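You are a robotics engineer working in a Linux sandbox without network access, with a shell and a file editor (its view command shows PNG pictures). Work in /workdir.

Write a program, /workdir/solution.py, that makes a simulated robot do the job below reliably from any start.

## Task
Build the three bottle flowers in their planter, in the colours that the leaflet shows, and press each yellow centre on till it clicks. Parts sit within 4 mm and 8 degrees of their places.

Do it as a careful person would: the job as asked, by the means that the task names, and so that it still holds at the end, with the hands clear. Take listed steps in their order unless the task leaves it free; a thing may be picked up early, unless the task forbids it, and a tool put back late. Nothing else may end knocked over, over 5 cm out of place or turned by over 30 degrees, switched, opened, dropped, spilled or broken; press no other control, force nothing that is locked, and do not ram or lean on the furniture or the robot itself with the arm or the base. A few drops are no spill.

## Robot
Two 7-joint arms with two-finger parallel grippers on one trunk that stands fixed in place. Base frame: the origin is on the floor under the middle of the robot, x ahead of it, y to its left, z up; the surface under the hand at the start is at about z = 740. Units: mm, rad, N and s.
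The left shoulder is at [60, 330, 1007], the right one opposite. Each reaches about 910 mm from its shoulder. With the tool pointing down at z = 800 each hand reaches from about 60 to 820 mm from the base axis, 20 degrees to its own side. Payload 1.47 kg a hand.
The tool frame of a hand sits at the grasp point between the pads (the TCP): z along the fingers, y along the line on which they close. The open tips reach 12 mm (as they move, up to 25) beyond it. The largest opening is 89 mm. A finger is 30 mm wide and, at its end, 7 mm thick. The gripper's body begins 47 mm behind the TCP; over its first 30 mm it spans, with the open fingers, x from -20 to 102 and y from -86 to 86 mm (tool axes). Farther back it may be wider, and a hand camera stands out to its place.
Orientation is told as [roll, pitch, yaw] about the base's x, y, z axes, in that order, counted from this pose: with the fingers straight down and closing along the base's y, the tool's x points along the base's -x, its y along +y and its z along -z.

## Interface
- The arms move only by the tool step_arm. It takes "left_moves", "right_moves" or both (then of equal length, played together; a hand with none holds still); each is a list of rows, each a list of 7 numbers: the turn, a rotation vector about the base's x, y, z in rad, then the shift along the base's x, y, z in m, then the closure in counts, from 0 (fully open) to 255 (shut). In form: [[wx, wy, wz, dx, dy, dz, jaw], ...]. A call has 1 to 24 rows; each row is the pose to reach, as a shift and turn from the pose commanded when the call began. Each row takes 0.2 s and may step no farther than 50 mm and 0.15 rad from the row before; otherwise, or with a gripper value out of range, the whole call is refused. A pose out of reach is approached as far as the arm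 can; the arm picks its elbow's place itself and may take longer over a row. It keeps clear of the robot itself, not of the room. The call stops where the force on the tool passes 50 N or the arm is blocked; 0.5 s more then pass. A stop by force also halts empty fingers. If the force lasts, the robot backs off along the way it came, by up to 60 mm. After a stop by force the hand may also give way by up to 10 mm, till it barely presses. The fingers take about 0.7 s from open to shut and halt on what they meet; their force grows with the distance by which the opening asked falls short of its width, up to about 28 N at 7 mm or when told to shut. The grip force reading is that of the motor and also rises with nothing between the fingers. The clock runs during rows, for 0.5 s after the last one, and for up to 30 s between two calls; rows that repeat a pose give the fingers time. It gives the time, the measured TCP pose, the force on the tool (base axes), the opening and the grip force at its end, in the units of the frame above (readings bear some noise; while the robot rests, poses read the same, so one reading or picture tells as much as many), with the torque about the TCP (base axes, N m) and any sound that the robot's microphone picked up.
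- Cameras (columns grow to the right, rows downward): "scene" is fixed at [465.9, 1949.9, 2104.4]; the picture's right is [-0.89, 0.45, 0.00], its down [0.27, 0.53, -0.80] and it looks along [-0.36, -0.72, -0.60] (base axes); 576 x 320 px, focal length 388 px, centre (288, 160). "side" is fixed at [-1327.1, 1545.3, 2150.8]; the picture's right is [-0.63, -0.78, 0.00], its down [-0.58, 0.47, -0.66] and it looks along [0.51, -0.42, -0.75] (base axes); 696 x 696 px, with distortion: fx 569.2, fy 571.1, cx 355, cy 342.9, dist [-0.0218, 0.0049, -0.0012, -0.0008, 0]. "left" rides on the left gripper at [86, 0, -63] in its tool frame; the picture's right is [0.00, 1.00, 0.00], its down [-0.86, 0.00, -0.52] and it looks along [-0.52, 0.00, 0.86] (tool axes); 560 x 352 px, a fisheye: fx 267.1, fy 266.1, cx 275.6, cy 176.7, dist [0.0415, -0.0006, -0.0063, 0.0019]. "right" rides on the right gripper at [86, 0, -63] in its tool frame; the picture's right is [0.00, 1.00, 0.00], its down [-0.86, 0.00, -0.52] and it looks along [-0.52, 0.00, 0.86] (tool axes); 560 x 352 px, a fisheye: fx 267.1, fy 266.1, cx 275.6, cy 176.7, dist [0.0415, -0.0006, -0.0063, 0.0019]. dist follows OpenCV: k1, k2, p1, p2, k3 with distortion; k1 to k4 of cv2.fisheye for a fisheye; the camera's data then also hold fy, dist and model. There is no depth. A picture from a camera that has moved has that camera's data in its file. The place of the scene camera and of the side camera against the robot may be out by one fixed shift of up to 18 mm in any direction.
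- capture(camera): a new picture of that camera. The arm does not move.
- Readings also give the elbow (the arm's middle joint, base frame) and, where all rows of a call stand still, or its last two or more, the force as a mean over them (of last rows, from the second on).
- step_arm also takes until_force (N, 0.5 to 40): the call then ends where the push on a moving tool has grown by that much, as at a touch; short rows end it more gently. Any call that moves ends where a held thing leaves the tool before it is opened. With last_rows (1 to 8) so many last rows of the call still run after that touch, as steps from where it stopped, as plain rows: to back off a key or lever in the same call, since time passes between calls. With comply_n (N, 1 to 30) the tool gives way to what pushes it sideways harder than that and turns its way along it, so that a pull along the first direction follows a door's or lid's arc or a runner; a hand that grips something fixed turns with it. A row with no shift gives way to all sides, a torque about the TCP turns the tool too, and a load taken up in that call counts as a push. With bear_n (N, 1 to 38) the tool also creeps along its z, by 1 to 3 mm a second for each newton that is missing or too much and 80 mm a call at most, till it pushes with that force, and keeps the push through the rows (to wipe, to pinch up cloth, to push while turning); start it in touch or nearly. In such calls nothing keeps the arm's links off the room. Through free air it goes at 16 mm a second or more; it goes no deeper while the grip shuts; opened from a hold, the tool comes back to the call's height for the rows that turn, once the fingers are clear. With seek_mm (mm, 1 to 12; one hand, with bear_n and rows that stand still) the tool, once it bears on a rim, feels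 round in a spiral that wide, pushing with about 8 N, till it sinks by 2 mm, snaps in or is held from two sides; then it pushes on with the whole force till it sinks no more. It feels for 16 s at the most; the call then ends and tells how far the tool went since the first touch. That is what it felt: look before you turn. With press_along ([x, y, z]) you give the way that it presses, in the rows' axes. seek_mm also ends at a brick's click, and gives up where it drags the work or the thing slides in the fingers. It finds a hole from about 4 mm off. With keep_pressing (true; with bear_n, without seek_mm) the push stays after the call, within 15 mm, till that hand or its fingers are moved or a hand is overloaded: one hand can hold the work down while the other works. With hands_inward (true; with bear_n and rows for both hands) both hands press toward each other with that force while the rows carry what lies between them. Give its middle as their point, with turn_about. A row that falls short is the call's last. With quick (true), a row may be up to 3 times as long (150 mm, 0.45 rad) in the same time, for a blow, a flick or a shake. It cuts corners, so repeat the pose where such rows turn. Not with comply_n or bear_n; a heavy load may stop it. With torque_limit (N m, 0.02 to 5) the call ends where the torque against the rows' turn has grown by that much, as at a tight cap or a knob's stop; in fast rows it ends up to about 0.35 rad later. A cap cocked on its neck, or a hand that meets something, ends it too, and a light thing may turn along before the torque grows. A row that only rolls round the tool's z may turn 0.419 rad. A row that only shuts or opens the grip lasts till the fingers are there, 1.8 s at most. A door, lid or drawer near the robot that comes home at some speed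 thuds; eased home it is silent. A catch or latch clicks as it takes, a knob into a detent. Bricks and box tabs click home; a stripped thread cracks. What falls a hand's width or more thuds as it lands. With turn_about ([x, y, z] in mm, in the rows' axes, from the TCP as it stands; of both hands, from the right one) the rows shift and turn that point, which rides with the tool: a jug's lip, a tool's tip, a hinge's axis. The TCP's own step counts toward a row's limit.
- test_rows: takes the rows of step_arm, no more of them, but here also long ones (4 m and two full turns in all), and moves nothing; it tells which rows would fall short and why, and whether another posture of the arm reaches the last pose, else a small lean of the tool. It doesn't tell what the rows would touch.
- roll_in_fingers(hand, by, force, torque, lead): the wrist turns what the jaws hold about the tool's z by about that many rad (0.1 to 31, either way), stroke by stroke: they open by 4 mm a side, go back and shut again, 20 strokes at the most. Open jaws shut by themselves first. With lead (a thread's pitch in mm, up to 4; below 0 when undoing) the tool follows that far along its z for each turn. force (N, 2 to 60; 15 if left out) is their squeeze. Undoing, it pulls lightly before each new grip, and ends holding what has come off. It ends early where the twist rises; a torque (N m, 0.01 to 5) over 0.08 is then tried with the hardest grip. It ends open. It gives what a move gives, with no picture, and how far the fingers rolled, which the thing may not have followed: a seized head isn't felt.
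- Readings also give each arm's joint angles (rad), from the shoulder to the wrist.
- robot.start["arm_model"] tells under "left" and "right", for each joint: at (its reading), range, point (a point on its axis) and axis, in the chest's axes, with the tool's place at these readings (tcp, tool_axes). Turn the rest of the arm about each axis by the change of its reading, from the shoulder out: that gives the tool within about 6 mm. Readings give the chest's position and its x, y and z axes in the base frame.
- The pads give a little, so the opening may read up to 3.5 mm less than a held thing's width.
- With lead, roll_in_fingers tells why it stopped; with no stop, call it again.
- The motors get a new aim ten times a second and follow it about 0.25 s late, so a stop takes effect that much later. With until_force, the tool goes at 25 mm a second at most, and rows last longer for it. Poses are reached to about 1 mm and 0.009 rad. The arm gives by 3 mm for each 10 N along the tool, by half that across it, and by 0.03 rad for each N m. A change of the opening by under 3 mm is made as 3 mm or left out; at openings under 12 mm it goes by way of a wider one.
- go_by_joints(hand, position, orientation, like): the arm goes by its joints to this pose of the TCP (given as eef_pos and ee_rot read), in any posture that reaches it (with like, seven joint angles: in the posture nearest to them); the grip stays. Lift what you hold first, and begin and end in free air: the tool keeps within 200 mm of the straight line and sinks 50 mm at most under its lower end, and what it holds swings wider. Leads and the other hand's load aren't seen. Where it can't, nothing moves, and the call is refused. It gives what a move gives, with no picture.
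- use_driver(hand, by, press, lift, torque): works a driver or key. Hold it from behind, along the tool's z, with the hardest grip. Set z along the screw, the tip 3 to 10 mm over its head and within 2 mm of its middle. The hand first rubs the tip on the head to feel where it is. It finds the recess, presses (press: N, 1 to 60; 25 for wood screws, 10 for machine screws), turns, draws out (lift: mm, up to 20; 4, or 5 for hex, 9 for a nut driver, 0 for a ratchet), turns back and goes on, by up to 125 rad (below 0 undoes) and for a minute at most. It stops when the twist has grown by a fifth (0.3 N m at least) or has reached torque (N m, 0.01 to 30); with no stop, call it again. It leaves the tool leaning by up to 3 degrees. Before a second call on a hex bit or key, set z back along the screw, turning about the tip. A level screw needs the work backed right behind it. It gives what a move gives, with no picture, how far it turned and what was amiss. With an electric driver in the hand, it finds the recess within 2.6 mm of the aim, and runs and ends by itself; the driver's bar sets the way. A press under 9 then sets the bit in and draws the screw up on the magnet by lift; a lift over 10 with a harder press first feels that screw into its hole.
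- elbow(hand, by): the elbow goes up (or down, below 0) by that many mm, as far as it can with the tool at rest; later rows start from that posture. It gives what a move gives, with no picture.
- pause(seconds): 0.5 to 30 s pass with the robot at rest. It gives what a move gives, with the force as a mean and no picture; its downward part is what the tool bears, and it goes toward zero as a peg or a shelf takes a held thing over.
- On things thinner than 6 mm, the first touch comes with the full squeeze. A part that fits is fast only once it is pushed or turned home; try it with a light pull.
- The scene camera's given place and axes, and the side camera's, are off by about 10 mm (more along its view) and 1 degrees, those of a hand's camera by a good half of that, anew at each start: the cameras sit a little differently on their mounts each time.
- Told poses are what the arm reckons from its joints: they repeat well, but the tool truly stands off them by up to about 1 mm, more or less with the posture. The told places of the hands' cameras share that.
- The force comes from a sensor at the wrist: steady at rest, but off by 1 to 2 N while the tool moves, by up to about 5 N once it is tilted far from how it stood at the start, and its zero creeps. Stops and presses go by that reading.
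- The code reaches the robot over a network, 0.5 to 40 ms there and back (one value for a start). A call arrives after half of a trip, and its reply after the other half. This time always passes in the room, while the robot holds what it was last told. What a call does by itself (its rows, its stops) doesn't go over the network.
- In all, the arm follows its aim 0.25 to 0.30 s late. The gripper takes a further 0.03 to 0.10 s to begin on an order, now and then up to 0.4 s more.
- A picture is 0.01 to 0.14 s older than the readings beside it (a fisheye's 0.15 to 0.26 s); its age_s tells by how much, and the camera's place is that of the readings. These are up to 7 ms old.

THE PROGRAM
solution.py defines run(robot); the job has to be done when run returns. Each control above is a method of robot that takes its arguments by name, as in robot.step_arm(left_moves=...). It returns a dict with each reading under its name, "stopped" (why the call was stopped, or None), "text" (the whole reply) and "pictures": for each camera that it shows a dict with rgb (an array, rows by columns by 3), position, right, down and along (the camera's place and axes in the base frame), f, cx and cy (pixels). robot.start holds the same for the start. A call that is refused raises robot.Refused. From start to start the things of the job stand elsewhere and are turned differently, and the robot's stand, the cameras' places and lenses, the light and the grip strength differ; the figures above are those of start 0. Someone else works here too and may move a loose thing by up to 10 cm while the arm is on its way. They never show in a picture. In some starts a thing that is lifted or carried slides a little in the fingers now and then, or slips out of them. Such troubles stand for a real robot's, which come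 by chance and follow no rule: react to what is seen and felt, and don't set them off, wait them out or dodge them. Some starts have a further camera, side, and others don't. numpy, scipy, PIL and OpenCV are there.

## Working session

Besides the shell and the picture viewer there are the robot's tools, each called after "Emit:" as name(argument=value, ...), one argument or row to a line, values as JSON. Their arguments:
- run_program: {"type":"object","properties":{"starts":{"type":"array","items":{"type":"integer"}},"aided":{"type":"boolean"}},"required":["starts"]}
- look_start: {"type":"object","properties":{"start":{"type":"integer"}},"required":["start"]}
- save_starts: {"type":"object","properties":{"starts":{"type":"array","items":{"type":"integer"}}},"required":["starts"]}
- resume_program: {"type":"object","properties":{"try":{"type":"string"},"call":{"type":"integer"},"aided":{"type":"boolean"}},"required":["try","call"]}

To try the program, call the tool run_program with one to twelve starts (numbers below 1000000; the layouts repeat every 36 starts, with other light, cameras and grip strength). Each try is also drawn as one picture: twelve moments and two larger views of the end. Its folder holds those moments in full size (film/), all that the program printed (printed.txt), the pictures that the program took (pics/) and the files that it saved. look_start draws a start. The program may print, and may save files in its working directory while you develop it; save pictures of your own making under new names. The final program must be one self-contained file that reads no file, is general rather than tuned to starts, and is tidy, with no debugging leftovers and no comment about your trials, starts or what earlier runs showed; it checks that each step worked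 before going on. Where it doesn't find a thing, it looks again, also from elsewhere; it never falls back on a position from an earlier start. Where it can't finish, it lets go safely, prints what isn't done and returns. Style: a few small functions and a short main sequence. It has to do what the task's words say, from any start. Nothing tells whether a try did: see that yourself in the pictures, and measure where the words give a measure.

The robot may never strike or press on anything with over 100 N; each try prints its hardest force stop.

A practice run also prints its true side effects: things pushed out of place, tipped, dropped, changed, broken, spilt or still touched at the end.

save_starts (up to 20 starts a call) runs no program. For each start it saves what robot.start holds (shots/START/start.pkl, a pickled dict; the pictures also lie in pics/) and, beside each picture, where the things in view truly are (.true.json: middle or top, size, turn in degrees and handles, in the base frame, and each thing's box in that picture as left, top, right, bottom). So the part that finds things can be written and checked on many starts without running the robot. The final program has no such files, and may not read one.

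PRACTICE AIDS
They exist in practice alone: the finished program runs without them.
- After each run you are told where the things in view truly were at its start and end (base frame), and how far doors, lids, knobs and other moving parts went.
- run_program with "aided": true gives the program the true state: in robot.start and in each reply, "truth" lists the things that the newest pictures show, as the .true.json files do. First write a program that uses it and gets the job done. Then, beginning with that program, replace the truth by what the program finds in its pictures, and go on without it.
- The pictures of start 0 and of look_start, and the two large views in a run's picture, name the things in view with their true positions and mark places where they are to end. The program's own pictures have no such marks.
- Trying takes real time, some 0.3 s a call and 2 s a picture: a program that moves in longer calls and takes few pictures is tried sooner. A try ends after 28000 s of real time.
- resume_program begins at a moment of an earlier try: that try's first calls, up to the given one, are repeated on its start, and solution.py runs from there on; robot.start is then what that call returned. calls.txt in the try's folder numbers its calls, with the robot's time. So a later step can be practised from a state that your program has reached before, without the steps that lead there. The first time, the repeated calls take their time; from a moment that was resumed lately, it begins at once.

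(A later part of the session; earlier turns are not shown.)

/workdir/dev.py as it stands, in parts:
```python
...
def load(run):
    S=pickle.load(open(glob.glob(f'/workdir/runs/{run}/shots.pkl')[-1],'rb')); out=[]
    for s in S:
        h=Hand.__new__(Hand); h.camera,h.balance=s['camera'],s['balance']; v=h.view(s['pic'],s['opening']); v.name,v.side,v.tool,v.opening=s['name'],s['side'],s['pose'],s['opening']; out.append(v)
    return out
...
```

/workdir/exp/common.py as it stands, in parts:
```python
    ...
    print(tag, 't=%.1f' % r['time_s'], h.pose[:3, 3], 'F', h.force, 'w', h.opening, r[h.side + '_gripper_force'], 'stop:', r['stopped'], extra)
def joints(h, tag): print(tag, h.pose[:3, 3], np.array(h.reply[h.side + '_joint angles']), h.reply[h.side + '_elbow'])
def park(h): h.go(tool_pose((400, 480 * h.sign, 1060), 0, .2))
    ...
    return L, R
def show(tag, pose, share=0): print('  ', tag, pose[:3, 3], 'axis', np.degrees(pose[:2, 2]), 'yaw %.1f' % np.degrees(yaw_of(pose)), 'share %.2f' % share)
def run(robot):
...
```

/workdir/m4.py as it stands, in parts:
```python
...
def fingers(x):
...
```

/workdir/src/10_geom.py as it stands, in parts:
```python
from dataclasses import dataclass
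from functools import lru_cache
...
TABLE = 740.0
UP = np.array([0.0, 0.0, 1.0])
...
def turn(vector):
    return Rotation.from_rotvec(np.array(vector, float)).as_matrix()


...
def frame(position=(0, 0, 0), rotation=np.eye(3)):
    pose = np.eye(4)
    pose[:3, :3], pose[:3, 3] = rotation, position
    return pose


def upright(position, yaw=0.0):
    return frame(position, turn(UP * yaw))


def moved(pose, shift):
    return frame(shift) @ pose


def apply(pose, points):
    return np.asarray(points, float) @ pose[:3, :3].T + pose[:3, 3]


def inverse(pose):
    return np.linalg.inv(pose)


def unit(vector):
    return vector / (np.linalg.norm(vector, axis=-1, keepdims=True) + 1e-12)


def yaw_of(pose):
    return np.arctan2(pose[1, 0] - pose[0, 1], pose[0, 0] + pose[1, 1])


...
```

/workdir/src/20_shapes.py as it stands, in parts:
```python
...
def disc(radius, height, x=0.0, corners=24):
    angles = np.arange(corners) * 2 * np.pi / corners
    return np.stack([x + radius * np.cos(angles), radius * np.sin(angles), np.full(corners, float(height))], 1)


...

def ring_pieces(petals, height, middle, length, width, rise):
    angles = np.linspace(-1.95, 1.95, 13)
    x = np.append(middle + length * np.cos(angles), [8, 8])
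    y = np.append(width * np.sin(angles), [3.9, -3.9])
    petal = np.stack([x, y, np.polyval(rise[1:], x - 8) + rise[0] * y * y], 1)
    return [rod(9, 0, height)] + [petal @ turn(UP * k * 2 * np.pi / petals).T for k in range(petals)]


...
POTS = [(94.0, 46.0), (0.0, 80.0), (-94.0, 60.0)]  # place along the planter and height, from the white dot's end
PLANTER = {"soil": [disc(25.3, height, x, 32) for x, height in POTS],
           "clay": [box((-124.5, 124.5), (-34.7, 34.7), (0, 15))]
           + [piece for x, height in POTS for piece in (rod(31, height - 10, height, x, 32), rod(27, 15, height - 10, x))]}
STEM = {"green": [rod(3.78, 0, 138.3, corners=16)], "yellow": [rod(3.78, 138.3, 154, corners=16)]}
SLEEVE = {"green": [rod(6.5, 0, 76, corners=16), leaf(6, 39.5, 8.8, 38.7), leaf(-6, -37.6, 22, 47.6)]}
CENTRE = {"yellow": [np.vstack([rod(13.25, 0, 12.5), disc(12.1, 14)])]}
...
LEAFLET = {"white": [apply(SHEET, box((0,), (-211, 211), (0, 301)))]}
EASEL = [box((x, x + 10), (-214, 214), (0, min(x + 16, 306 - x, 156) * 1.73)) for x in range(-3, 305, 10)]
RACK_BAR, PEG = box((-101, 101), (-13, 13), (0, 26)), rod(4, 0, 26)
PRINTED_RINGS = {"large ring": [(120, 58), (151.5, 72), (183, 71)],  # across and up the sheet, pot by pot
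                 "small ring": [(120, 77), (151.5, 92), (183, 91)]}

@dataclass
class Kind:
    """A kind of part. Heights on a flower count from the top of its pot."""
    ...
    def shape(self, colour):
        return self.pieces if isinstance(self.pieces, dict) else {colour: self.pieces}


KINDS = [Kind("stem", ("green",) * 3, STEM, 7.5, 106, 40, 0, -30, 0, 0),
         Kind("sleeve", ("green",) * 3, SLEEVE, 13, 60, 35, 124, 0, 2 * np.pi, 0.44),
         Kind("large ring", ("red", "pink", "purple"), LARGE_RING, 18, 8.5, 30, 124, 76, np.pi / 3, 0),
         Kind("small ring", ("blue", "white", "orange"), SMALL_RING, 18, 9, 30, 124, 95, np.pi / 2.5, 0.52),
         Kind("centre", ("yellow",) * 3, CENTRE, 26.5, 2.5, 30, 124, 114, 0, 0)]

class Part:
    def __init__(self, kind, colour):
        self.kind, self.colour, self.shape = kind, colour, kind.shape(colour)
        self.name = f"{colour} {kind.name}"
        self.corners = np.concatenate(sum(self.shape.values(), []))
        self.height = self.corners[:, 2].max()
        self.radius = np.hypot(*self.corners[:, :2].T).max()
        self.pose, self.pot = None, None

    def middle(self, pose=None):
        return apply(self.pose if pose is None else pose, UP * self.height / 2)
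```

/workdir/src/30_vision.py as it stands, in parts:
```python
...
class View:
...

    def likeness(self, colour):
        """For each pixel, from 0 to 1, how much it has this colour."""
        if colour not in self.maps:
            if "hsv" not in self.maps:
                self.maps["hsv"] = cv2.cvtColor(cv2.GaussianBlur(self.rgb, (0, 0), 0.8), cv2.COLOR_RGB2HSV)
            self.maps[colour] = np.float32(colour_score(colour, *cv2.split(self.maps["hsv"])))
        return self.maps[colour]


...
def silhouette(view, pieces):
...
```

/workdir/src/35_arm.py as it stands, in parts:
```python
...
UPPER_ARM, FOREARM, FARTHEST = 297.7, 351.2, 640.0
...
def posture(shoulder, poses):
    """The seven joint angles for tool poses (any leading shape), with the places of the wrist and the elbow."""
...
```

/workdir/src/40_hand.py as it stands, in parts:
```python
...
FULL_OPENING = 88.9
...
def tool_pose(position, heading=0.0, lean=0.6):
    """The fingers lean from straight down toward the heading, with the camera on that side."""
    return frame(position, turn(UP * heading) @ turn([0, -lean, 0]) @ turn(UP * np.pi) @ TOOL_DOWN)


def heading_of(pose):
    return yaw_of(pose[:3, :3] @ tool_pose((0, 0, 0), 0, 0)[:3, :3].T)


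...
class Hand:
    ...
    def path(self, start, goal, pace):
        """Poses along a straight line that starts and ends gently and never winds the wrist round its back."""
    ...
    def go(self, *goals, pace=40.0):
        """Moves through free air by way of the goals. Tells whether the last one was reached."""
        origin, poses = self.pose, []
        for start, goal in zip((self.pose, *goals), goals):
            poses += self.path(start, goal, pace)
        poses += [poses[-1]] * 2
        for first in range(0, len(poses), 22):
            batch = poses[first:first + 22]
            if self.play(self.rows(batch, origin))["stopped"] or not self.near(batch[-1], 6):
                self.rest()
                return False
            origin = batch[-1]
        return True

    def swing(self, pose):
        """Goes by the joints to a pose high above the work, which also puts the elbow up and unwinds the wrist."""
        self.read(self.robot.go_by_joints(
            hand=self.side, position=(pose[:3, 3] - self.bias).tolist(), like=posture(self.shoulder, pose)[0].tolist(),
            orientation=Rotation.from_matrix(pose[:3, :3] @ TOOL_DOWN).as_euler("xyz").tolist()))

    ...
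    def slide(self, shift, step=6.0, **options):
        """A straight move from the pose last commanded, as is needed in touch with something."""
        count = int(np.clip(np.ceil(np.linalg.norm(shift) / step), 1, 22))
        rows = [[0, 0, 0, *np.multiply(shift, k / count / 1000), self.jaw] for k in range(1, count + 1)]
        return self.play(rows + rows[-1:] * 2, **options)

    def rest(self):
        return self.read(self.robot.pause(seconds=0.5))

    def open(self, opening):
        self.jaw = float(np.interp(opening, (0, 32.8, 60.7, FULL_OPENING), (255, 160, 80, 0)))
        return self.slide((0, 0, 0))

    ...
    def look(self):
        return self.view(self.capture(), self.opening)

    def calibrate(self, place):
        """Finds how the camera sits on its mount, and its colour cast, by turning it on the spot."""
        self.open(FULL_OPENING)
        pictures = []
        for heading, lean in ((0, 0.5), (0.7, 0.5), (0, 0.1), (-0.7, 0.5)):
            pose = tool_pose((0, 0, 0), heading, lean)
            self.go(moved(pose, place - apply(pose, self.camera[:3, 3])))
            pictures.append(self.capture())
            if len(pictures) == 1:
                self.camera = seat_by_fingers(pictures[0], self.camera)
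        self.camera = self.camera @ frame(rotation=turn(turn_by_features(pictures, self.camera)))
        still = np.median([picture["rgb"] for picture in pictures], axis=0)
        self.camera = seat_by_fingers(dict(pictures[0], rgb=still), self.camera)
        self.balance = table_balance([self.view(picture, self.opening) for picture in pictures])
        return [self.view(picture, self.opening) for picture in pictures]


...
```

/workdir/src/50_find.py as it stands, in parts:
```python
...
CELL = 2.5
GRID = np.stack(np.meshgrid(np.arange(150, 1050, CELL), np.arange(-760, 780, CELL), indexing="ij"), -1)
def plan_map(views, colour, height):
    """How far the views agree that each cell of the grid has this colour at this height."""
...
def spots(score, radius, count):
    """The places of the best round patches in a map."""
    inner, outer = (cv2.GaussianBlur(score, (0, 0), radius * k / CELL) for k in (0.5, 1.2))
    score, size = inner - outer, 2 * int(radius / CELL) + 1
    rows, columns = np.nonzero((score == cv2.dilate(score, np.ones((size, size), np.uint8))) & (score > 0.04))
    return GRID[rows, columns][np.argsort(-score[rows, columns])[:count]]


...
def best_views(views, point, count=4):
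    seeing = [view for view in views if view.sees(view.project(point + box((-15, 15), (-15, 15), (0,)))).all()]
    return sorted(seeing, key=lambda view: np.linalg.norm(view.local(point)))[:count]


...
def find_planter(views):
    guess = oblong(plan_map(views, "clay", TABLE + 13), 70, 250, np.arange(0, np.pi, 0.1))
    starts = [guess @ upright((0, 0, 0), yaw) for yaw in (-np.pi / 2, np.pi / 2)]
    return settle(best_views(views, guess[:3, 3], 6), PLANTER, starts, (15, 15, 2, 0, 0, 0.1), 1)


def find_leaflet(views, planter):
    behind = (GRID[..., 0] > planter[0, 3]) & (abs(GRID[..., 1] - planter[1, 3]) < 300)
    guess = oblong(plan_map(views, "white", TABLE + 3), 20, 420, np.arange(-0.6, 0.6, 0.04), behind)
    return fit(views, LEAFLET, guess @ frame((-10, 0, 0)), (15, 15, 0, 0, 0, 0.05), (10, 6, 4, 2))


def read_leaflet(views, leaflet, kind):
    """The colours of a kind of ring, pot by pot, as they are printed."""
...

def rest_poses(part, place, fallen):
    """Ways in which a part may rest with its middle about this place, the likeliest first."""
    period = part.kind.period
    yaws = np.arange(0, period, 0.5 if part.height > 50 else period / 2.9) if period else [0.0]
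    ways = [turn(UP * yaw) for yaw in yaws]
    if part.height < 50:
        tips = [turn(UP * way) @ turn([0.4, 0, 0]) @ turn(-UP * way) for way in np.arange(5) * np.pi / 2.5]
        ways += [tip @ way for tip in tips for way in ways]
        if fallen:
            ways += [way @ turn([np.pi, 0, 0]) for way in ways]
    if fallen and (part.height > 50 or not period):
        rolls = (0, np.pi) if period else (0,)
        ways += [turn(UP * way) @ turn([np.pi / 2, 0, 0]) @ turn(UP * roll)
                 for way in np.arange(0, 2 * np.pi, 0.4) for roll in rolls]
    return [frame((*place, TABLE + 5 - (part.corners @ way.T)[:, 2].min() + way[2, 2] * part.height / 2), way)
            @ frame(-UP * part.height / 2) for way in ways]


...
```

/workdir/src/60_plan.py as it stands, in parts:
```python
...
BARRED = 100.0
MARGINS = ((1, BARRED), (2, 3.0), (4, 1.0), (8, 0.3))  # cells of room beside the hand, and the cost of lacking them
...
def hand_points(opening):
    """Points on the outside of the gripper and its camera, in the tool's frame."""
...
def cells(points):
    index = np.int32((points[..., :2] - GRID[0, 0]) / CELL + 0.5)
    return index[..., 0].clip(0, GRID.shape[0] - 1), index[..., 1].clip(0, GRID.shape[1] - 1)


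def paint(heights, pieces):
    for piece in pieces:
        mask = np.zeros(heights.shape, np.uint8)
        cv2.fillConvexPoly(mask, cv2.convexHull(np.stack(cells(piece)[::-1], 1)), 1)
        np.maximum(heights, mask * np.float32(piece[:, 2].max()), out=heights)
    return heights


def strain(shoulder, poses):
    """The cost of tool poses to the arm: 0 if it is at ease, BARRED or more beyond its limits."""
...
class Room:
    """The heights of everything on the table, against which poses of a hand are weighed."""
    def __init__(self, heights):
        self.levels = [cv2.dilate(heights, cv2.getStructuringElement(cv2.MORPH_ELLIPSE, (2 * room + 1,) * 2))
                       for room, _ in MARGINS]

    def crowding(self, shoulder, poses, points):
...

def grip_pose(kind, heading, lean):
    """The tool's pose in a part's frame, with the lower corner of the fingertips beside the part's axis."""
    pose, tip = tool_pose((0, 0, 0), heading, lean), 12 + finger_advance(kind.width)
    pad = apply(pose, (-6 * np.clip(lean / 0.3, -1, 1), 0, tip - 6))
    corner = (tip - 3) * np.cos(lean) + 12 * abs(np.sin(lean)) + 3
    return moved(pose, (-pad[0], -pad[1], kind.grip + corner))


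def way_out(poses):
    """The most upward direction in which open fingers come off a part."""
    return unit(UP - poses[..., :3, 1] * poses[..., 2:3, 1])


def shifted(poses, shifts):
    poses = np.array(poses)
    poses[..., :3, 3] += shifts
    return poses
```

```bash
cd /workdir
python3 - <<'E'
t=open('src/30_vision.py').read()
t=t.replace('''    def likeness(self''','''    def in_frame(self, pose):
        """The same picture for work in another frame."""
        view = copy(self)
        view.pose = inverse(pose) @ self.pose
        return view

    def without(self, pieces):
        """The same picture with what these pieces cover left out."""
        view = copy(self)
        view.hidden = self.hidden | (cv2.dilate(silhouette(self, pieces), np.ones((3, 3), np.uint8)) > 0)
        return view

    def likeness(self''')
open('src/30_vision.py','w').write(t)
t=open('src/10_geom.py').read()
t=t.replace("from dataclasses","from copy import copy\nfrom dataclasses",1)
open('src/10_geom.py','w').write(t)
t=open('src/20_shapes.py').read()
t=t.replace('''def ring_pieces(''','''def pieces_of(shape, pose):
    return [apply(pose, piece) for pieces in shape.values() for piece in pieces]


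def ring_pieces(''').replace("np.concatenate(sum(self.shape.values(), []))","np.concatenate(pieces_of(self.shape, frame()))")
t=t.replace('''class Part:
''','''STEM_KIND, SLEEVE_KIND, CENTRE_KIND = KINDS[0], KINDS[1], KINDS[4]


class Part:
''').replace("]\n\n\nSTEM_KIND","]\nSTEM_KIND").replace("@dataclass\n","@dataclass(eq=False)\n")
open('src/20_shapes.py','w').write(t)

t=open('src/60_plan.py').read()
t=t.replace('''

def grip_pose(''','''
    def route(self, hand, goal, points, gap):
        """Goals that lead up, across and down, no higher than it takes to pass `gap` over everything."""
        best = np.inf, None
        for height in np.arange(max(hand.pose[2, 3], goal[2, 3]), 1300, 25):
            goals = [within_reach(hand.shoulder, moved(end, UP * (height - end[2, 3]))) for end in (hand.pose, goal)]
            cost = height / 200
            for start, end, sink in zip((hand.pose, *goals), (*goals, goal), (0, gap, 0)):
                poses = np.array(hand.path(start, end, 30))
                cost += 3 * self.crowding(hand.shoulder, shifted(poses, -UP * sink), points).max()
                cost += strain(hand.shoulder, poses).max()
            best = min(best, (cost, goals + [goal]), key=lambda way: way[0])
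            if best[0] < height / 200 + 0.6:
                break
        return best[1]


def within_reach(shoulder, pose):
    for _ in range(4):
        arm = posture(shoulder, pose)[1] - shoulder
        pose = moved(pose, -unit(arm * (1, 1, 0)) * max(0, np.linalg.norm(arm) - FARTHEST + 8))
    return pose


def grip_pose(''')
open('src/60_plan.py','w').write(t)

t=open('src/40_hand.py').read()
t=t.replace('''        origin, poses = self.pose, []
        for start, goal in zip((self.pose, *goals), goals):
            poses += self.path(start, goal, pace)
        poses += [poses[-1]] * 2
''','''        origin, poses = self.pose, []
        for start, goal in zip((self.pose, *goals), goals):
            poses += self.path(start, goal, pace) if abs(goal - start).max() > 1e-3 else []
        poses += [goals[-1]] * 2
''')
t=t.replace('''    def rest(self):''','''    def feel(self, shift, force, step=5.0):
        """A straight move that ends at a touch. Tells whether it went all the way."""
        return not self.slide(shift, step, until_force=force)["stopped"]

    def rest(self):''')
open('src/40_hand.py','w').write(t)
E
cat > src/65_table.py <<'E'
# ---------------------------------------------------------------- the work table

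HEADINGS = np.arange(60) * np.pi / 30
LEANS = {-0.2: 2.0, 0.0: 0.5, 0.15: 0.15, 0.3: 0.0, 0.45: 0.0, 0.6: 0.15, 0.75: 0.6, 0.95: 4.0, 1.2: 5.0, 1.4: 6.0}


@lru_cache
def all_grips(kind):
    return np.array([[grip_pose(kind, heading, lean) for heading in HEADINGS] for lean in LEANS])


def play_of(kind):
    """How far the fingers open round a part."""
    return kind.width + (9 if kind.period and kind.grip < 20 else 14)


def yaws_of(kind):
    """The turns against the planter in which a part looks as in the leaflet."""
    return kind.yaw + np.arange(0, 2 * np.pi - 0.01, kind.period or HEADINGS[1])


class Table:
    """What is known of the planter, the fixtures and the parts."""

    def __init__(self, planter, leaflet, wood, parts):
        self.planter, self.leaflet, self.wood, self.parts = planter, leaflet, wood, parts
        self.boards = np.zeros(wood.shape, np.uint8)
        for contour in cv2.findContours(np.uint8(wood > 0.6), cv2.RETR_EXTERNAL, cv2.CHAIN_APPROX_SIMPLE)[0]:
            if cv2.contourArea(contour) * CELL ** 2 > 150 ** 2:
                cv2.fillConvexPoly(self.boards, np.int32(np.round(cv2.boxPoints(cv2.minAreaRect(contour)))), 1)
        stems = np.array([part.pose[:3, 3] for part in parts if part.kind is STEM_KIND])
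        line = np.linalg.svd(stems - stems.mean(0))[2][0]
        fixtures = [apply(upright(stems.mean(0), np.arctan2(line[1], line[0])), RACK_BAR)]
        fixtures += [PEG + part.pose[:3, 3] for part in parts if part.kind is SLEEVE_KIND]
        self.ground = paint(np.float32(TABLE + 9 * self.boards), fixtures + [apply(leaflet, slab) for slab in EASEL])

    def pieces(self, without=()):
        return [piece for part in self.parts if part.pose is not None and part not in without
                for piece in pieces_of(part.shape, part.pose)]

    def room(self, without=(), extra=()):
        return Room(paint(self.ground.copy(), [*pieces_of(PLANTER, self.planter), *self.pieces(without), *extra]))

    def flower(self, pot):
        return [part for part in self.parts if part.pot == pot]

    def on_pot(self, pot, height, yaw=0.0):
        return self.planter @ upright((POTS[pot][0], 0, POTS[pot][1] + height), yaw)

    def built(self, last):
        """The pieces of all three flowers as they will stand once this kind of part is on them."""
        return [piece for kind in KINDS[:KINDS.index(last) + 1] for pot in range(3)
                for piece in pieces_of(kind.shape(""), self.on_pot(pot, kind.seat, kind.yaw))]

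    def move_planter(self, pose):
        for part in self.parts:
            if part.pot is not None:
                part.pose = pose @ inverse(self.planter) @ part.pose
        self.planter = pose

    def free_spots(self, radius):
        """Level places between and on the boards where a part has room."""
        heights = paint(self.ground.copy(), pieces_of(PLANTER, self.planter) + self.pieces())
        between = cv2.fillConvexPoly(np.zeros_like(self.boards), cv2.convexHull(cv2.findNonZero(self.boards)), 1)
        kernel = round_kernel(int((radius + 12) / CELL))
        bare = np.uint8(between & np.where(self.boards, self.wood > 0.8, heights == TABLE))
        free = (cv2.erode(bare, kernel) > 0) & (cv2.dilate(heights, kernel) == cv2.erode(heights, kernel))
        return np.dstack([GRID, heights])[::8, ::8][free[::8, ::8]]

    def pick_costs(self, hand, part, room):
        poses = part.pose @ all_grips(part.kind)
        lifted = shifted(poses, way_out(poses) * part.kind.draw)
        return room.cost(hand.shoulder, poses, hand_points(play_of(part.kind)), lifted) \
            + np.array([*LEANS.values()])[:, None]

    def place_costs(self, hand, kind, pot, poses):
        lifted = shifted(poses, UP * (kind.mouth - kind.seat + 12))
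        return self.room(self.flower(pot)).cost(hand.shoulder, poses, hand_points(play_of(kind)), lifted)

    def onward_costs(self, hand, kind, pot):
        """For each grip, the cost of the easiest way to put a part that is held so on this pot."""
        costs = self.place_costs(hand, kind, pot, self.on_pot(pot, kind.seat, kind.yaw) @ all_grips(kind))
        ways = len(yaws_of(kind))
        return np.tile(costs.reshape(len(LEANS), ways, -1).min(1), ways)
E
python3 - <<'E'
t=open('/workdir/src/60_plan.py').read()
t=t.replace('''        self.levels = [cv2.dilate(heights, cv2.getStructuringElement(cv2.MORPH_ELLIPSE, (2 * room + 1,) * 2))
                       for room, _ in MARGINS]
''','''        self.levels = [cv2.dilate(heights, round_kernel(room)) for room, _ in MARGINS]
''').replace('''def paint(''','''def round_kernel(radius):
    return cv2.getStructuringElement(cv2.MORPH_ELLIPSE, (2 * radius + 1,) * 2)


def paint(''')
open('/workdir/src/60_plan.py','w').write(t)
t=open('/workdir/src/50_find.py').read()
t=t[:t.index('def rest_poses')]
t+='''def rest_poses(part, place, fallen=False):
    """Ways in which a part may rest with its middle over this place, the likeliest first."""
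    period, tall = part.kind.period, part.height > 50
    yaws = np.arange(0, period, 0.53 if tall else period / 2.9) if period else [0.0]
    ways = [turn(UP * yaw) for yaw in yaws]
    if not tall:
        tips = [turn(UP * way) @ turn([0.45, 0, 0]) @ turn(-UP * way) for way in np.arange(5) * np.pi / 2.5]
        ways += [tip @ way for tip in tips for way in ways]
        ways += [way @ turn([np.pi, 0, 0]) for way in ways if fallen]
    if fallen and (tall or not period):
        ways += [turn(UP * way) @ turn([np.pi / 2, 0, 0]) @ turn(UP * roll)
                 for way in np.arange(0, 2 * np.pi, 0.4) for roll in ((0, np.pi) if period else (0,))]
    lows = [((part.corners - UP * part.height / 2) @ way.T)[:, 2].min() for way in ways]
    return [frame(place - UP * low, way) @ frame(-UP * part.height / 2) for way, low in zip(ways, lows)]


def find_parts(views, part, count, heights, fallen=False):
    """Up to so many poses of parts like this one, the surest first; their colour shows at these heights."""
    score = np.min([plan_map(views, part.colour, height) for height in heights], axis=0)
    standing, found = part.height > 50 and not fallen, []
    for place in spots(score, 8 if part.height > 50 else part.radius, count + 4):
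        starts = rest_poses(part, np.append(place, TABLE + 9 if standing else heights[0] - 8), fallen)
        freedom = (8, 8, 5, 0.01, 0.01, 0.3) if standing else (8, 8, 5, 0.15, 0.15, 0.3)
        pose, share = settle(best_views(views, part.middle(starts[0]), 5), part.shape, starts, freedom)
        if share > 0.35 and all(np.linalg.norm((pose - other)[:2, 3]) > 20 for _, other in found):
            found.append((share, pose))
        if sum(share > 0.6 for share, _ in found) >= count:
            break
    return [pose for _, pose in sorted(found, key=lambda result: -result[0])[:count]]


def find_kit(views):
    """All the parts; those that the views don't show have no pose."""
    parts = []
    for kind in KINDS:
        heights = {STEM_KIND: (800, 840, 875), SLEEVE_KIND: (785, 815)}.get(kind, (753,))
        for colour in dict.fromkeys(kind.colours):
            alike = [Part(kind, colour) for _ in range(kind.colours.count(colour))]
            for part, pose in zip(alike, find_parts(views, alike[0], len(alike), heights)):
                part.pose = pose
            parts += alike
    return parts
'''
open('/workdir/src/50_find.py','w').write(t)
E
cat > src/70_work.py <<'E'
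# ---------------------------------------------------------------- the work

# Places to look from, for the left hand: x, y and lean. The second set is for a second look.
LOOKOUTS = (((500, 420, 0.4), (690, 400, 0.7), (640, 60, 0.75)), ((720, 500, 0.6), (600, 280, 0.55), (420, 0, 0.3)))
SEARCH = [np.zeros(3)] * 2 + [radius * turn(UP * (k * 2.1 + (k > 2) * 1.05 + radius))[:, 0]
                              for radius in (1.1, 2.2) for k in range(6)]


class Stuck(Exception):
    """The job cannot be carried on."""


class Setback(Exception):
    """A step did not work and has to be begun again."""


def home_of(hand):
    return tool_pose((380, 480 * hand.sign, 1100), 0.3 * hand.sign, 0.1)


def look_round(hand, places):
    """Pictures from high above this hand's half of the table."""
    pictures = []
    for x, y, lean in places:
        hand.go(tool_pose((x, y * hand.sign, 1080), 0, lean))
        pictures.append(hand.capture())
    return pictures


def survey(hands):
    """Calibrates both cameras and finds everything. Returns the table and the colours of each kind, pot by pot."""
    for hand in hands:
        hand.go(moved(hand.pose, UP * (1100 - hand.pose[2, 3])))
        hand.swing(home_of(hand))
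    views = []
    for places in LOOKOUTS:
        for hand in hands:
            hand.open(FULL_OPENING)
            pictures = look_round(hand, places)
            if places is LOOKOUTS[0]:
                pictures += hand.calibrate(np.array([600, 150 * hand.sign, 1140]))
            views += [hand.view(picture, hand.opening) for picture in pictures]
            hand.go(home_of(hand))
        planter, planter_share = find_planter(views)
        leaflet, leaflet_share = find_leaflet(views, planter)
        beside = [view.without(pieces_of(LEAFLET, leaflet)) for view in views]
        parts = find_kit(beside)
        missing = ["planter"] * (planter_share < 0.5) + ["leaflet"] * (leaflet_share < 0.3) \
            + [part.name for part in parts if part.pose is None]
        if not missing:
            colours = {kind: read_leaflet(views, leaflet, kind) if kind.name in PRINTED_RINGS else kind.colours
                       for kind in KINDS}
            return Table(planter, leaflet, plan_map(beside, "wood", TABLE + 9), parts), colours
    raise Stuck("not found: " + ", ".join(missing))


class Builder:
    def __init__(self, hands):
        self.hands, self.hand = hands, hands[0]
        self.table = self.colours = self.part = self.held = None

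    # ---- moving about

    def use(self, hand):
        if hand is not self.hand:
            self.travel(home_of(self.hand))
        self.hand = hand

    def points(self):
        points = hand_points(round(self.hand.opening))
        return points if self.part is None else np.vstack([points, apply(self.held, self.part.skin)])

    def travel(self, goal, gap=20):
        """Takes the hand, with what it holds, over everything to a pose."""
        hand, room = self.hand, self.table.room()
        for _ in range(2):
            if hand.go(*room.route(hand, goal, self.points(), gap)):
                return self.check_grip()
            self.check_grip()
            high = [within_reach(hand.shoulder, moved(pose, UP * (1200 - pose[2, 3]))) for pose in (hand.pose, goal)]
            hand.go(moved(hand.pose, UP * 30), high[0])
            hand.swing(high[1])
        raise Setback("the arm did not get there")

    def easiest(self, poses, without=()):
        poses = np.array([within_reach(self.hand.shoulder, pose) for pose in poses])
        costs = self.table.room(without).cost(self.hand.shoulder, poses, self.points())
        return poses[np.argmin(costs + 0.02 * np.arange(len(poses)))]

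    def look_beside(self, pose, lift):
        """A view of what lies under the fingers at this pose, from a little above and to the side."""
        ahead = turn(UP * heading_of(pose))
        self.travel(self.easiest([moved(pose, ahead @ (x, y, lift + z)) for z in (0, 40, 90)
                                  for x, y in ((-40, 40), (-40, -40), (-60, 0), (0, 50), (0, -50))]))
        return self.hand.look()

    # ---- finding

    def inspect(self, part, grasp):
        """Takes a close look at a part that is about to be gripped."""
        hover = moved(grasp, way_out(grasp) * (part.height - part.kind.grip + 35))
        views = [self.look_beside(hover, 40)]
        self.travel(self.easiest([moved(hover, UP * z) for z in (0, 30, 60)]), 10)
        views.append(self.hand.look())
        if part.height > 50:
            starts, tilt, enough = [part.pose @ upright((0, 0, 0), yaw) for yaw in (0, np.pi)], 0.03, 1
        else:
            starts, tilt, enough = [part.pose] + rest_poses(part, part.middle() - UP * part.height / 2), 0.2, 0.85
        part.pose, share = settle(views, part.shape, starts, (5, 5, 4, tilt, tilt, 0.15), enough, (14, 8, 4, 2.5, 2))
        if share < 0.35:
            part.pose = None
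            raise Setback(f"the {part.name} is not where it was")

    def search(self, part):
        """Looks for a part that was moved or dropped: first under the hand, then all over the table."""
        table, views = self.table, []
        x, y, _ = self.hand.pose[:3, 3]
        near = [(self.hand, [(x + dx, (y + dy) * self.hand.sign, 0.5) for dx, dy in ((-60, 60), (0, -60))])]
        for hand, places in near + [(hand, places) for places in LOOKOUTS for hand in self.hands]:
            self.use(hand)
            for x, y, lean in places:
                self.travel(within_reach(hand.shoulder, tool_pose((x, y * hand.sign, 1030), 0, lean)))
                views.append(hand.look().without(table.pieces() + pieces_of(LEAFLET, table.leaflet)))
            for part.pose in find_parts(views, part, 1, (750,), True):
                return
        raise Stuck(f"the {part.name} is lost")

    # ---- holding

    def check_grip(self):
        if self.part is not None and self.hand.opening < self.part.kind.width - 4.5:
            part, self.part = self.part, None
            raise Setback(f"the {part.name} is not in the fingers")

    def measure_grip(self, view):
        """Finds in a picture how the part sits between the fingers."""
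        view = view.in_frame(self.hand.pose)
        for reaches in ((6, 4, 2.5, 2), (25, 14, 8, 4, 2.5, 2)):
            held, share = fit([view], self.part.shape, self.held, (2.5, 0.5, 2.5, 0.02, 0.08, 0.05), reaches)
            if share > 0.5:
                break
        if share > 0.3:
            self.held = held

    def fetch(self, part, onward):
        """Picks a part up with the grip that is easiest here and, by the `onward` costs, afterwards."""
        hand, kind = self.hand, part.kind
        hand.open(play_of(kind))
        for close in (False, True):
            grasps = part.pose @ all_grips(kind)
            costs = self.table.pick_costs(hand, part, self.table.room([part])) + onward
            costs += (0.3 if close else 0.03) * np.linalg.norm((grasps - hand.pose)[..., :3, :3], axis=(-1, -2))
            if costs.min() >= BARRED:
                raise Setback(f"no room to grip the {part.name}")
            grasp = grasps[np.unravel_index(costs.argmin(), costs.shape)]
            if not close:
                self.inspect(part, grasp)
        out = way_out(grasp)
        self.travel(moved(grasp, out * (part.height - kind.grip + 14)), 5)
        hand.feel((grasp - hand.pose)[:3, 3], 4, 3)
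        if not hand.near(grasp, 6):
            hand.slide(out * 40)
            raise Setback(f"the fingers met something beside the {part.name}")
        hand.open(0)
        self.part, self.held, part.pose = part, inverse(hand.pose) @ part.pose, None
        if abs(hand.opening - kind.width) > 4:
            self.let_go()
            raise Setback(f"the fingers missed the {part.name}")
        hand.feel(out * kind.draw, 15)
        self.check_grip()
        self.measure_grip(hand.look())

    def let_go(self):
        part, self.part = self.part, None
        part.pose = self.hand.pose @ self.held
        self.hand.open(max(play_of(part.kind), round(self.hand.opening) + 6))
        above = self.table.room().levels[2][cells(self.hand.pose[:3, 3])] - apply(part.pose, UP * part.kind.grip)[2]
        self.hand.slide(way_out(self.hand.pose) * np.clip(above + 30, 40, 100), 12)

    def foot(self):
        return (self.hand.pose @ self.held)[:3, 3]

    # ---- putting on

    def find_mouth(self, pot, views):
        """Where the foot of the held part has to enter and where it has to end, or None if that doesn't show."""
        table, kind = self.table, self.part.kind
        if kind in (STEM_KIND, SLEEVE_KIND):
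            planter, share = fit(views, PLANTER, table.planter, (4, 4, 1.5, 0, 0, 0.03))
            if share < 0.45:
                return None
            table.move_planter(planter)
        if kind is STEM_KIND:
            pot_pose, share = fit(views, POT_TOP, table.on_pot(pot, 0), (1.5, 1.5, 0.5, 0, 0, 0), (3, 2))
            return pot_pose[:3, 3], pot_pose[:3, 3] + UP * kind.seat
        stem, share = fit(views, STEM_TIP, table.on_pot(pot, STEM_KIND.seat), (4, 4, 1.5, 0, 0, 0), (14, 8, 4, 2.5, 2))
        mouth = stem[:3, 3] + UP * (kind.mouth - STEM_KIND.seat)
        end = table.on_pot(pot, 0)[:3, 3] if kind is SLEEVE_KIND else mouth + UP * (kind.seat - kind.mouth)
        return (mouth, end) if share > 0.3 else None

    def over(self, point, yaw):
        """The tool's pose with the held part upright and its foot at this point."""
        return upright(point, yaw_of(self.table.planter) + yaw) @ inverse(self.held)

    def bring(self, pot):
        """Carries the held part over its pot. Returns its turn, the mouth and the end of its way in."""
        hand, table, kind = self.hand, self.table, self.part.kind
        for _ in range(2):
            yaws = yaws_of(kind)
            poses = np.array([self.over(table.on_pot(pot, kind.seat)[:3, 3], yaw) for yaw in yaws])
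            costs = table.place_costs(hand, kind, pot, poses)
            costs += 0.05 * np.linalg.norm((poses - hand.pose)[:, :3, :3], axis=(-1, -2))
            if costs.min() >= BARRED:
                raise Setback(f"no room to put the {self.part.name} on")
            yaw, views = yaws[costs.argmin()], []
            hover = self.over(table.on_pot(pot, kind.mouth + 14)[:3, 3], yaw)
            for pose, lift in ((hover, 15), (moved(hover, turn(UP * heading_of(hover)) @ (-5, -50, 0)), 0)):
                view = self.look_beside(pose, lift)
                self.measure_grip(view)
                views.append(view.without(pieces_of(self.part.shape, hand.pose @ self.held)))
            way = self.find_mouth(pot, views)
            if way:
                return yaw, *way
            self.find_planter_again()
        raise Setback("the pot does not show")

    def find_planter_again(self):
        hand, views = self.hand, []
        x, y, _ = self.table.planter[:3, 3]
        for dx, dy in ((-140, 60), (-140, -60), (-40, 0)):
            self.travel(within_reach(hand.shoulder, tool_pose((x + dx, y + dy, 1120), 0, 0.45)))
            views.append(hand.look().without(pieces_of(LEAFLET, self.table.leaflet)))
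        planter, share = find_planter(views)
        if share > 0.3:
            self.table.move_planter(planter)

    def thread(self, yaw, mouth, end):
        """Starts the held part into its hole or onto its stem, feeling round the mouth if it stands on the rim."""
        hand, depth = self.hand, min(9, (mouth - end)[2] - 4)
        self.travel(self.over(mouth + UP * 10, yaw), 4)
        for offset in SEARCH:
            self.measure_grip(hand.look())
            hand.go(self.over(mouth + offset + UP * 4, yaw))
            for force in (4, 6):
                hand.feel(mouth + offset - UP * depth - self.foot(), force, 0.8)
                self.check_grip()
                if self.foot()[2] < mouth[2] - depth + 1.5:
                    return
                if self.foot()[2] > mouth[2] - 1.5:
                    break
            hand.slide(UP * (mouth[2] + 8 - self.foot()[2]))
        raise Setback(f"the {self.part.name} does not go on")

    def lower(self, end):
        """Slides the threaded part down till it sits."""
        hand = self.hand
        while self.foot()[2] > end[2] + 12 and hand.feel(
                (end - self.foot()) * min(1, 90 / (self.foot() - end)[2], 1 - 8 / (self.foot() - end)[2]), 6):
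            pass
        for force in (3, 6, 9):
            if hand.opening > self.part.kind.width - 4.5 and self.foot()[2] > end[2] + 2.5:
                hand.feel(end - UP * 4 - self.foot(), force, 1.2)

    def press(self):
        """Pushes straight down, ever harder, till the centre clicks."""
        hand, clicked = self.hand, False
        for force in (20, 27, 35):
            clicked = clicked or "snap" in hand.slide(-UP * 44, 2, until_force=force)["text"]
            for _ in range(4):
                if hand.force[2] > 3:
                    hand.slide(UP * hand.force[2] * 0.6)
            if clicked:
                break
        return clicked

    def put_on(self, pot):
        hand, part, kind = self.hand, self.part, self.part.kind
        yaw, mouth, end = self.bring(pot)
        self.thread(yaw, mouth, end)
        if kind is CENTRE_KIND:
            part.clicked = self.press()
        else:
            self.lower(end)
        self.let_go()
        part.pot = pot
        view = hand.look()
        pose, share = fit([view], part.shape, upright(end, yaw_of(part.pose)), (2, 2, 3, 0.03, 0.03, 0.1))
        part.pose = upright(end, yaw_of(part.pose))

    # ---- the order of things

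    def put_aside(self, room):
        """Sets the held part down where it will be easy to take again."""
        hand, part = self.hand, self.part
        poses = np.array([upright(spot, yaw) @ inverse(self.held)
                          for spot in self.table.free_spots(part.radius) for yaw in HEADINGS[::5]])
        costs = room.cost(hand.shoulder, poses, hand_points(play_of(part.kind)))
        goal = poses[np.argmin(costs + np.linalg.norm(poses[:, :2, 3] - self.table.planter[:2, 3], axis=1) / 1000)]
        self.travel(moved(goal, UP * 25))
        hand.feel(-UP * 30, 3, 1.5)
        self.check_grip()
        self.let_go()

    def make_way(self, part):
        """Moves a part out now if the flowers would leave too little room to reach it later."""
        table = self.table
        later = table.room([other for other in table.parts if other is part or other.height > 50],
                           table.built(part.kind))
        if min(table.pick_costs(hand, part, later).min() for hand in self.hands) > 2.5:
            room = table.room([part])
            self.use(min(self.hands, key=lambda hand: table.pick_costs(hand, part, room).min()))
            self.fetch(part, 0)
            self.put_aside(table.room(extra=table.built(part.kind)))

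    def choose(self, kind):
        """The part, pot, hand and onward costs to go on with: the hardest pair of the easiest pairing."""
        table = self.table
        parts = [part for part in table.parts if part.kind is kind and part.pot is None]
        pots = [pot for pot in range(3) if all(part.kind is not kind for part in table.flower(pot))]
        ways = {}
        for hand in self.hands:
            picks = [table.pick_costs(hand, part, table.room([part])) for part in parts]
            for pot in pots:
                onward = table.onward_costs(hand, kind, pot)
                for part, pick in zip(parts, picks):
                    cost = (pick + onward).min() + 0.15 * (hand is not self.hand)
                    if cost < ways.get((part, pot), (np.inf,))[0]:
                        ways[part, pot] = cost, part, pot, hand, onward
        pairings = [[ways[pair] for pair in zip(parts, order)] for order in permutations(pots)
                    if all(part.colour == self.colours[kind][pot] for part, pot in zip(parts, order))]
        pairing = min(pairings, key=lambda pairs: sum(min(way[0], 20) for way in pairs))
        return max(pairing, key=lambda way: way[0] if way[0] < BARRED else -way[0])[1:]

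    def add(self, kind):
        part, pot, hand, onward = self.choose(kind)
        self.use(hand)
        self.fetch(part, onward)
        self.put_on(pot)

    def persist(self, step, subject):
        """Does a step, and after a setback finds what has moved and does it again."""
        for _ in range(6):
            try:
                for part in self.table.parts:
                    if part.pose is None:
                        self.search(part)
                return step(subject)
            except Setback as setback:
                print("Trying again:", setback)
                if self.part is not None:
                    self.put_aside(self.table.room())
        raise Stuck("too many setbacks")
E
python3 - <<'E'
t=open('/workdir/src/20_shapes.py').read()
t=t.replace('SLEEVE = {','''STEM_TIP = {"yellow": STEM["yellow"]}
POT_TOP = {"soil": [disc(25.3, 0, corners=32)], "dark": [disc(4.2, 0)]}
SLEEVE = {''')
t=t.replace('''        self.pose, self.pot = None, None
''','''        self.skin = np.vstack([self.corners[::3], (self.corners[::3] + self.corners[::3].mean(0)) / 2])
        self.pose, self.pot, self.clicked = None, None, False
''')
open('/workdir/src/20_shapes.py','w').write(t)
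t=open('/workdir/src/40_hand.py').read()
t=t.replace('''        return [self.view(picture, self.opening) for picture in pictures]
''','''        return pictures
''').replace('''        self.open(FULL_OPENING)
        pictures = []''','''        pictures = []''')
open('/workdir/src/40_hand.py','w').write(t)
E
cat > src/90_main.py <<'E'
def run(robot):
    builder = Builder([Hand(robot, "left"), Hand(robot, "right")])
    try:
        builder.table, builder.colours = survey(builder.hands)
        for part in builder.table.parts:
            if part.height < 50:
                builder.persist(builder.make_way, part)
        for kind in KINDS:
            for _ in POTS:
                builder.persist(builder.add, kind)
        builder.travel(home_of(builder.hand))
    except Stuck as trouble:
        print("Stopped:", trouble)
E
cat > exp/debug.py <<'E'
import pickle, time, traceback
np.set_printoptions(precision=1, suppress=True, linewidth=200)
SHOTS, LOG, STACK, NOW = [], [], [], [0.0]
def log(*a): LOG.append('%5.0f ' % NOW[0] + '. ' * len(STACK) + ' '.join(str(x) for x in a))
def pp(p): return '%s ax%s yaw %.0f' % (p[:3, 3], np.degrees(p[:2, 2]) if p[2, 2] > .7 else np.round(p[:3, 2], 2), np.degrees(yaw_of(p)))
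_capture = Hand.capture
def capture(h):
    pic = _capture(h); SHOTS.append(dict(name='/'.join(STACK), side=h.side, pic=pic, pose=h.pose.copy(), opening=h.opening, camera=h.camera, balance=h.balance)); log('pic', len(SHOTS) - 1); return pic
Hand.capture = capture
_read = Hand.read
def read(h, r):
    _read(h, r); NOW[0] = r['time_s']; heard = [l for l in r['text'].split('\n') if l.startswith('heard')]
    j = np.array(r[h.side + '_joint angles']); m = posture(h.shoulder, h.pose)
    log(h.side[0], h.pose[:3, 3], 'h%.0f l%.0f' % (np.degrees(heading_of(h.pose)), np.degrees(np.arccos(-h.pose[2, 2]))), 'F', h.force, 'w', h.opening, 'elb%.0f j6 %.1f' % (np.linalg.norm(r[h.side + '_elbow'] - m[2]), j[5]), (r['stopped'] or '')[:110].replace('the force on the tool changed by as much as was asked; the commanded pose now lies on t', 'touch'), *heard)
    if heard and 'snap' not in str(heard): print(LOG[-1])
    return r
Hand.read = read
_fit = fit
def fit(views, shape, pose, freedom, reaches=(8, 5, 3, 2)):
    p, s = _fit(views, shape, pose, freedom, reaches)
    if STACK and STACK[-1] not in ('survey', 'search', 'inspect', 'find_planter_again'): log('fit', list(shape), pp(p), 'd', (p - pose)[:3, 3], 'share %.2f' % s)
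    return p, s
_settle = settle
def settle(views, shape, starts, *a):
    p, s = _settle(views, shape, starts, *a); log('settle', list(shape), pp(p), 'd', (p - starts[0])[:3, 3], 'share %.2f' % s); return p, s
def traced(f, name):
    def g(*a, **k):
        log(name, *[getattr(x, 'name', x) for x in a if isinstance(x, (Part, Kind, int))]); STACK.append(name)
        try: return f(*a, **k)
        except Setback as e: log('SETBACK', e); raise
        finally: STACK.pop()
    return g
for n in dir(Builder):
    if n in 'inspect search fetch let_go bring find_planter_again thread lower press put_on put_aside make_way add press_again check turn_over'.split(): setattr(Builder, n, traced(getattr(Builder, n), n))
survey = traced(survey, 'survey')
_run = run
def run(robot):
    t0 = time.time()
    try: _run(robot)
    except Exception: traceback.print_exc(); raise
    finally:
        for s in SHOTS:
            if s['name'] == 'survey':
                last = [x for x in SHOTS if x['side'] == s['side']][-1]; s.update(camera=last['camera'], balance=last['balance'])
        pickle.dump(SHOTS, open('shots.pkl', 'wb')); open('log.txt', 'w').write('\n'.join(LOG) + '\n'); print('real %.0f cpu %.0f pics %d' % (time.time() - t0, time.process_time(), len(SHOTS)))
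E
./mk.sh src/90_main.py exp/debug.py
```

```text
1327 solution.py
```

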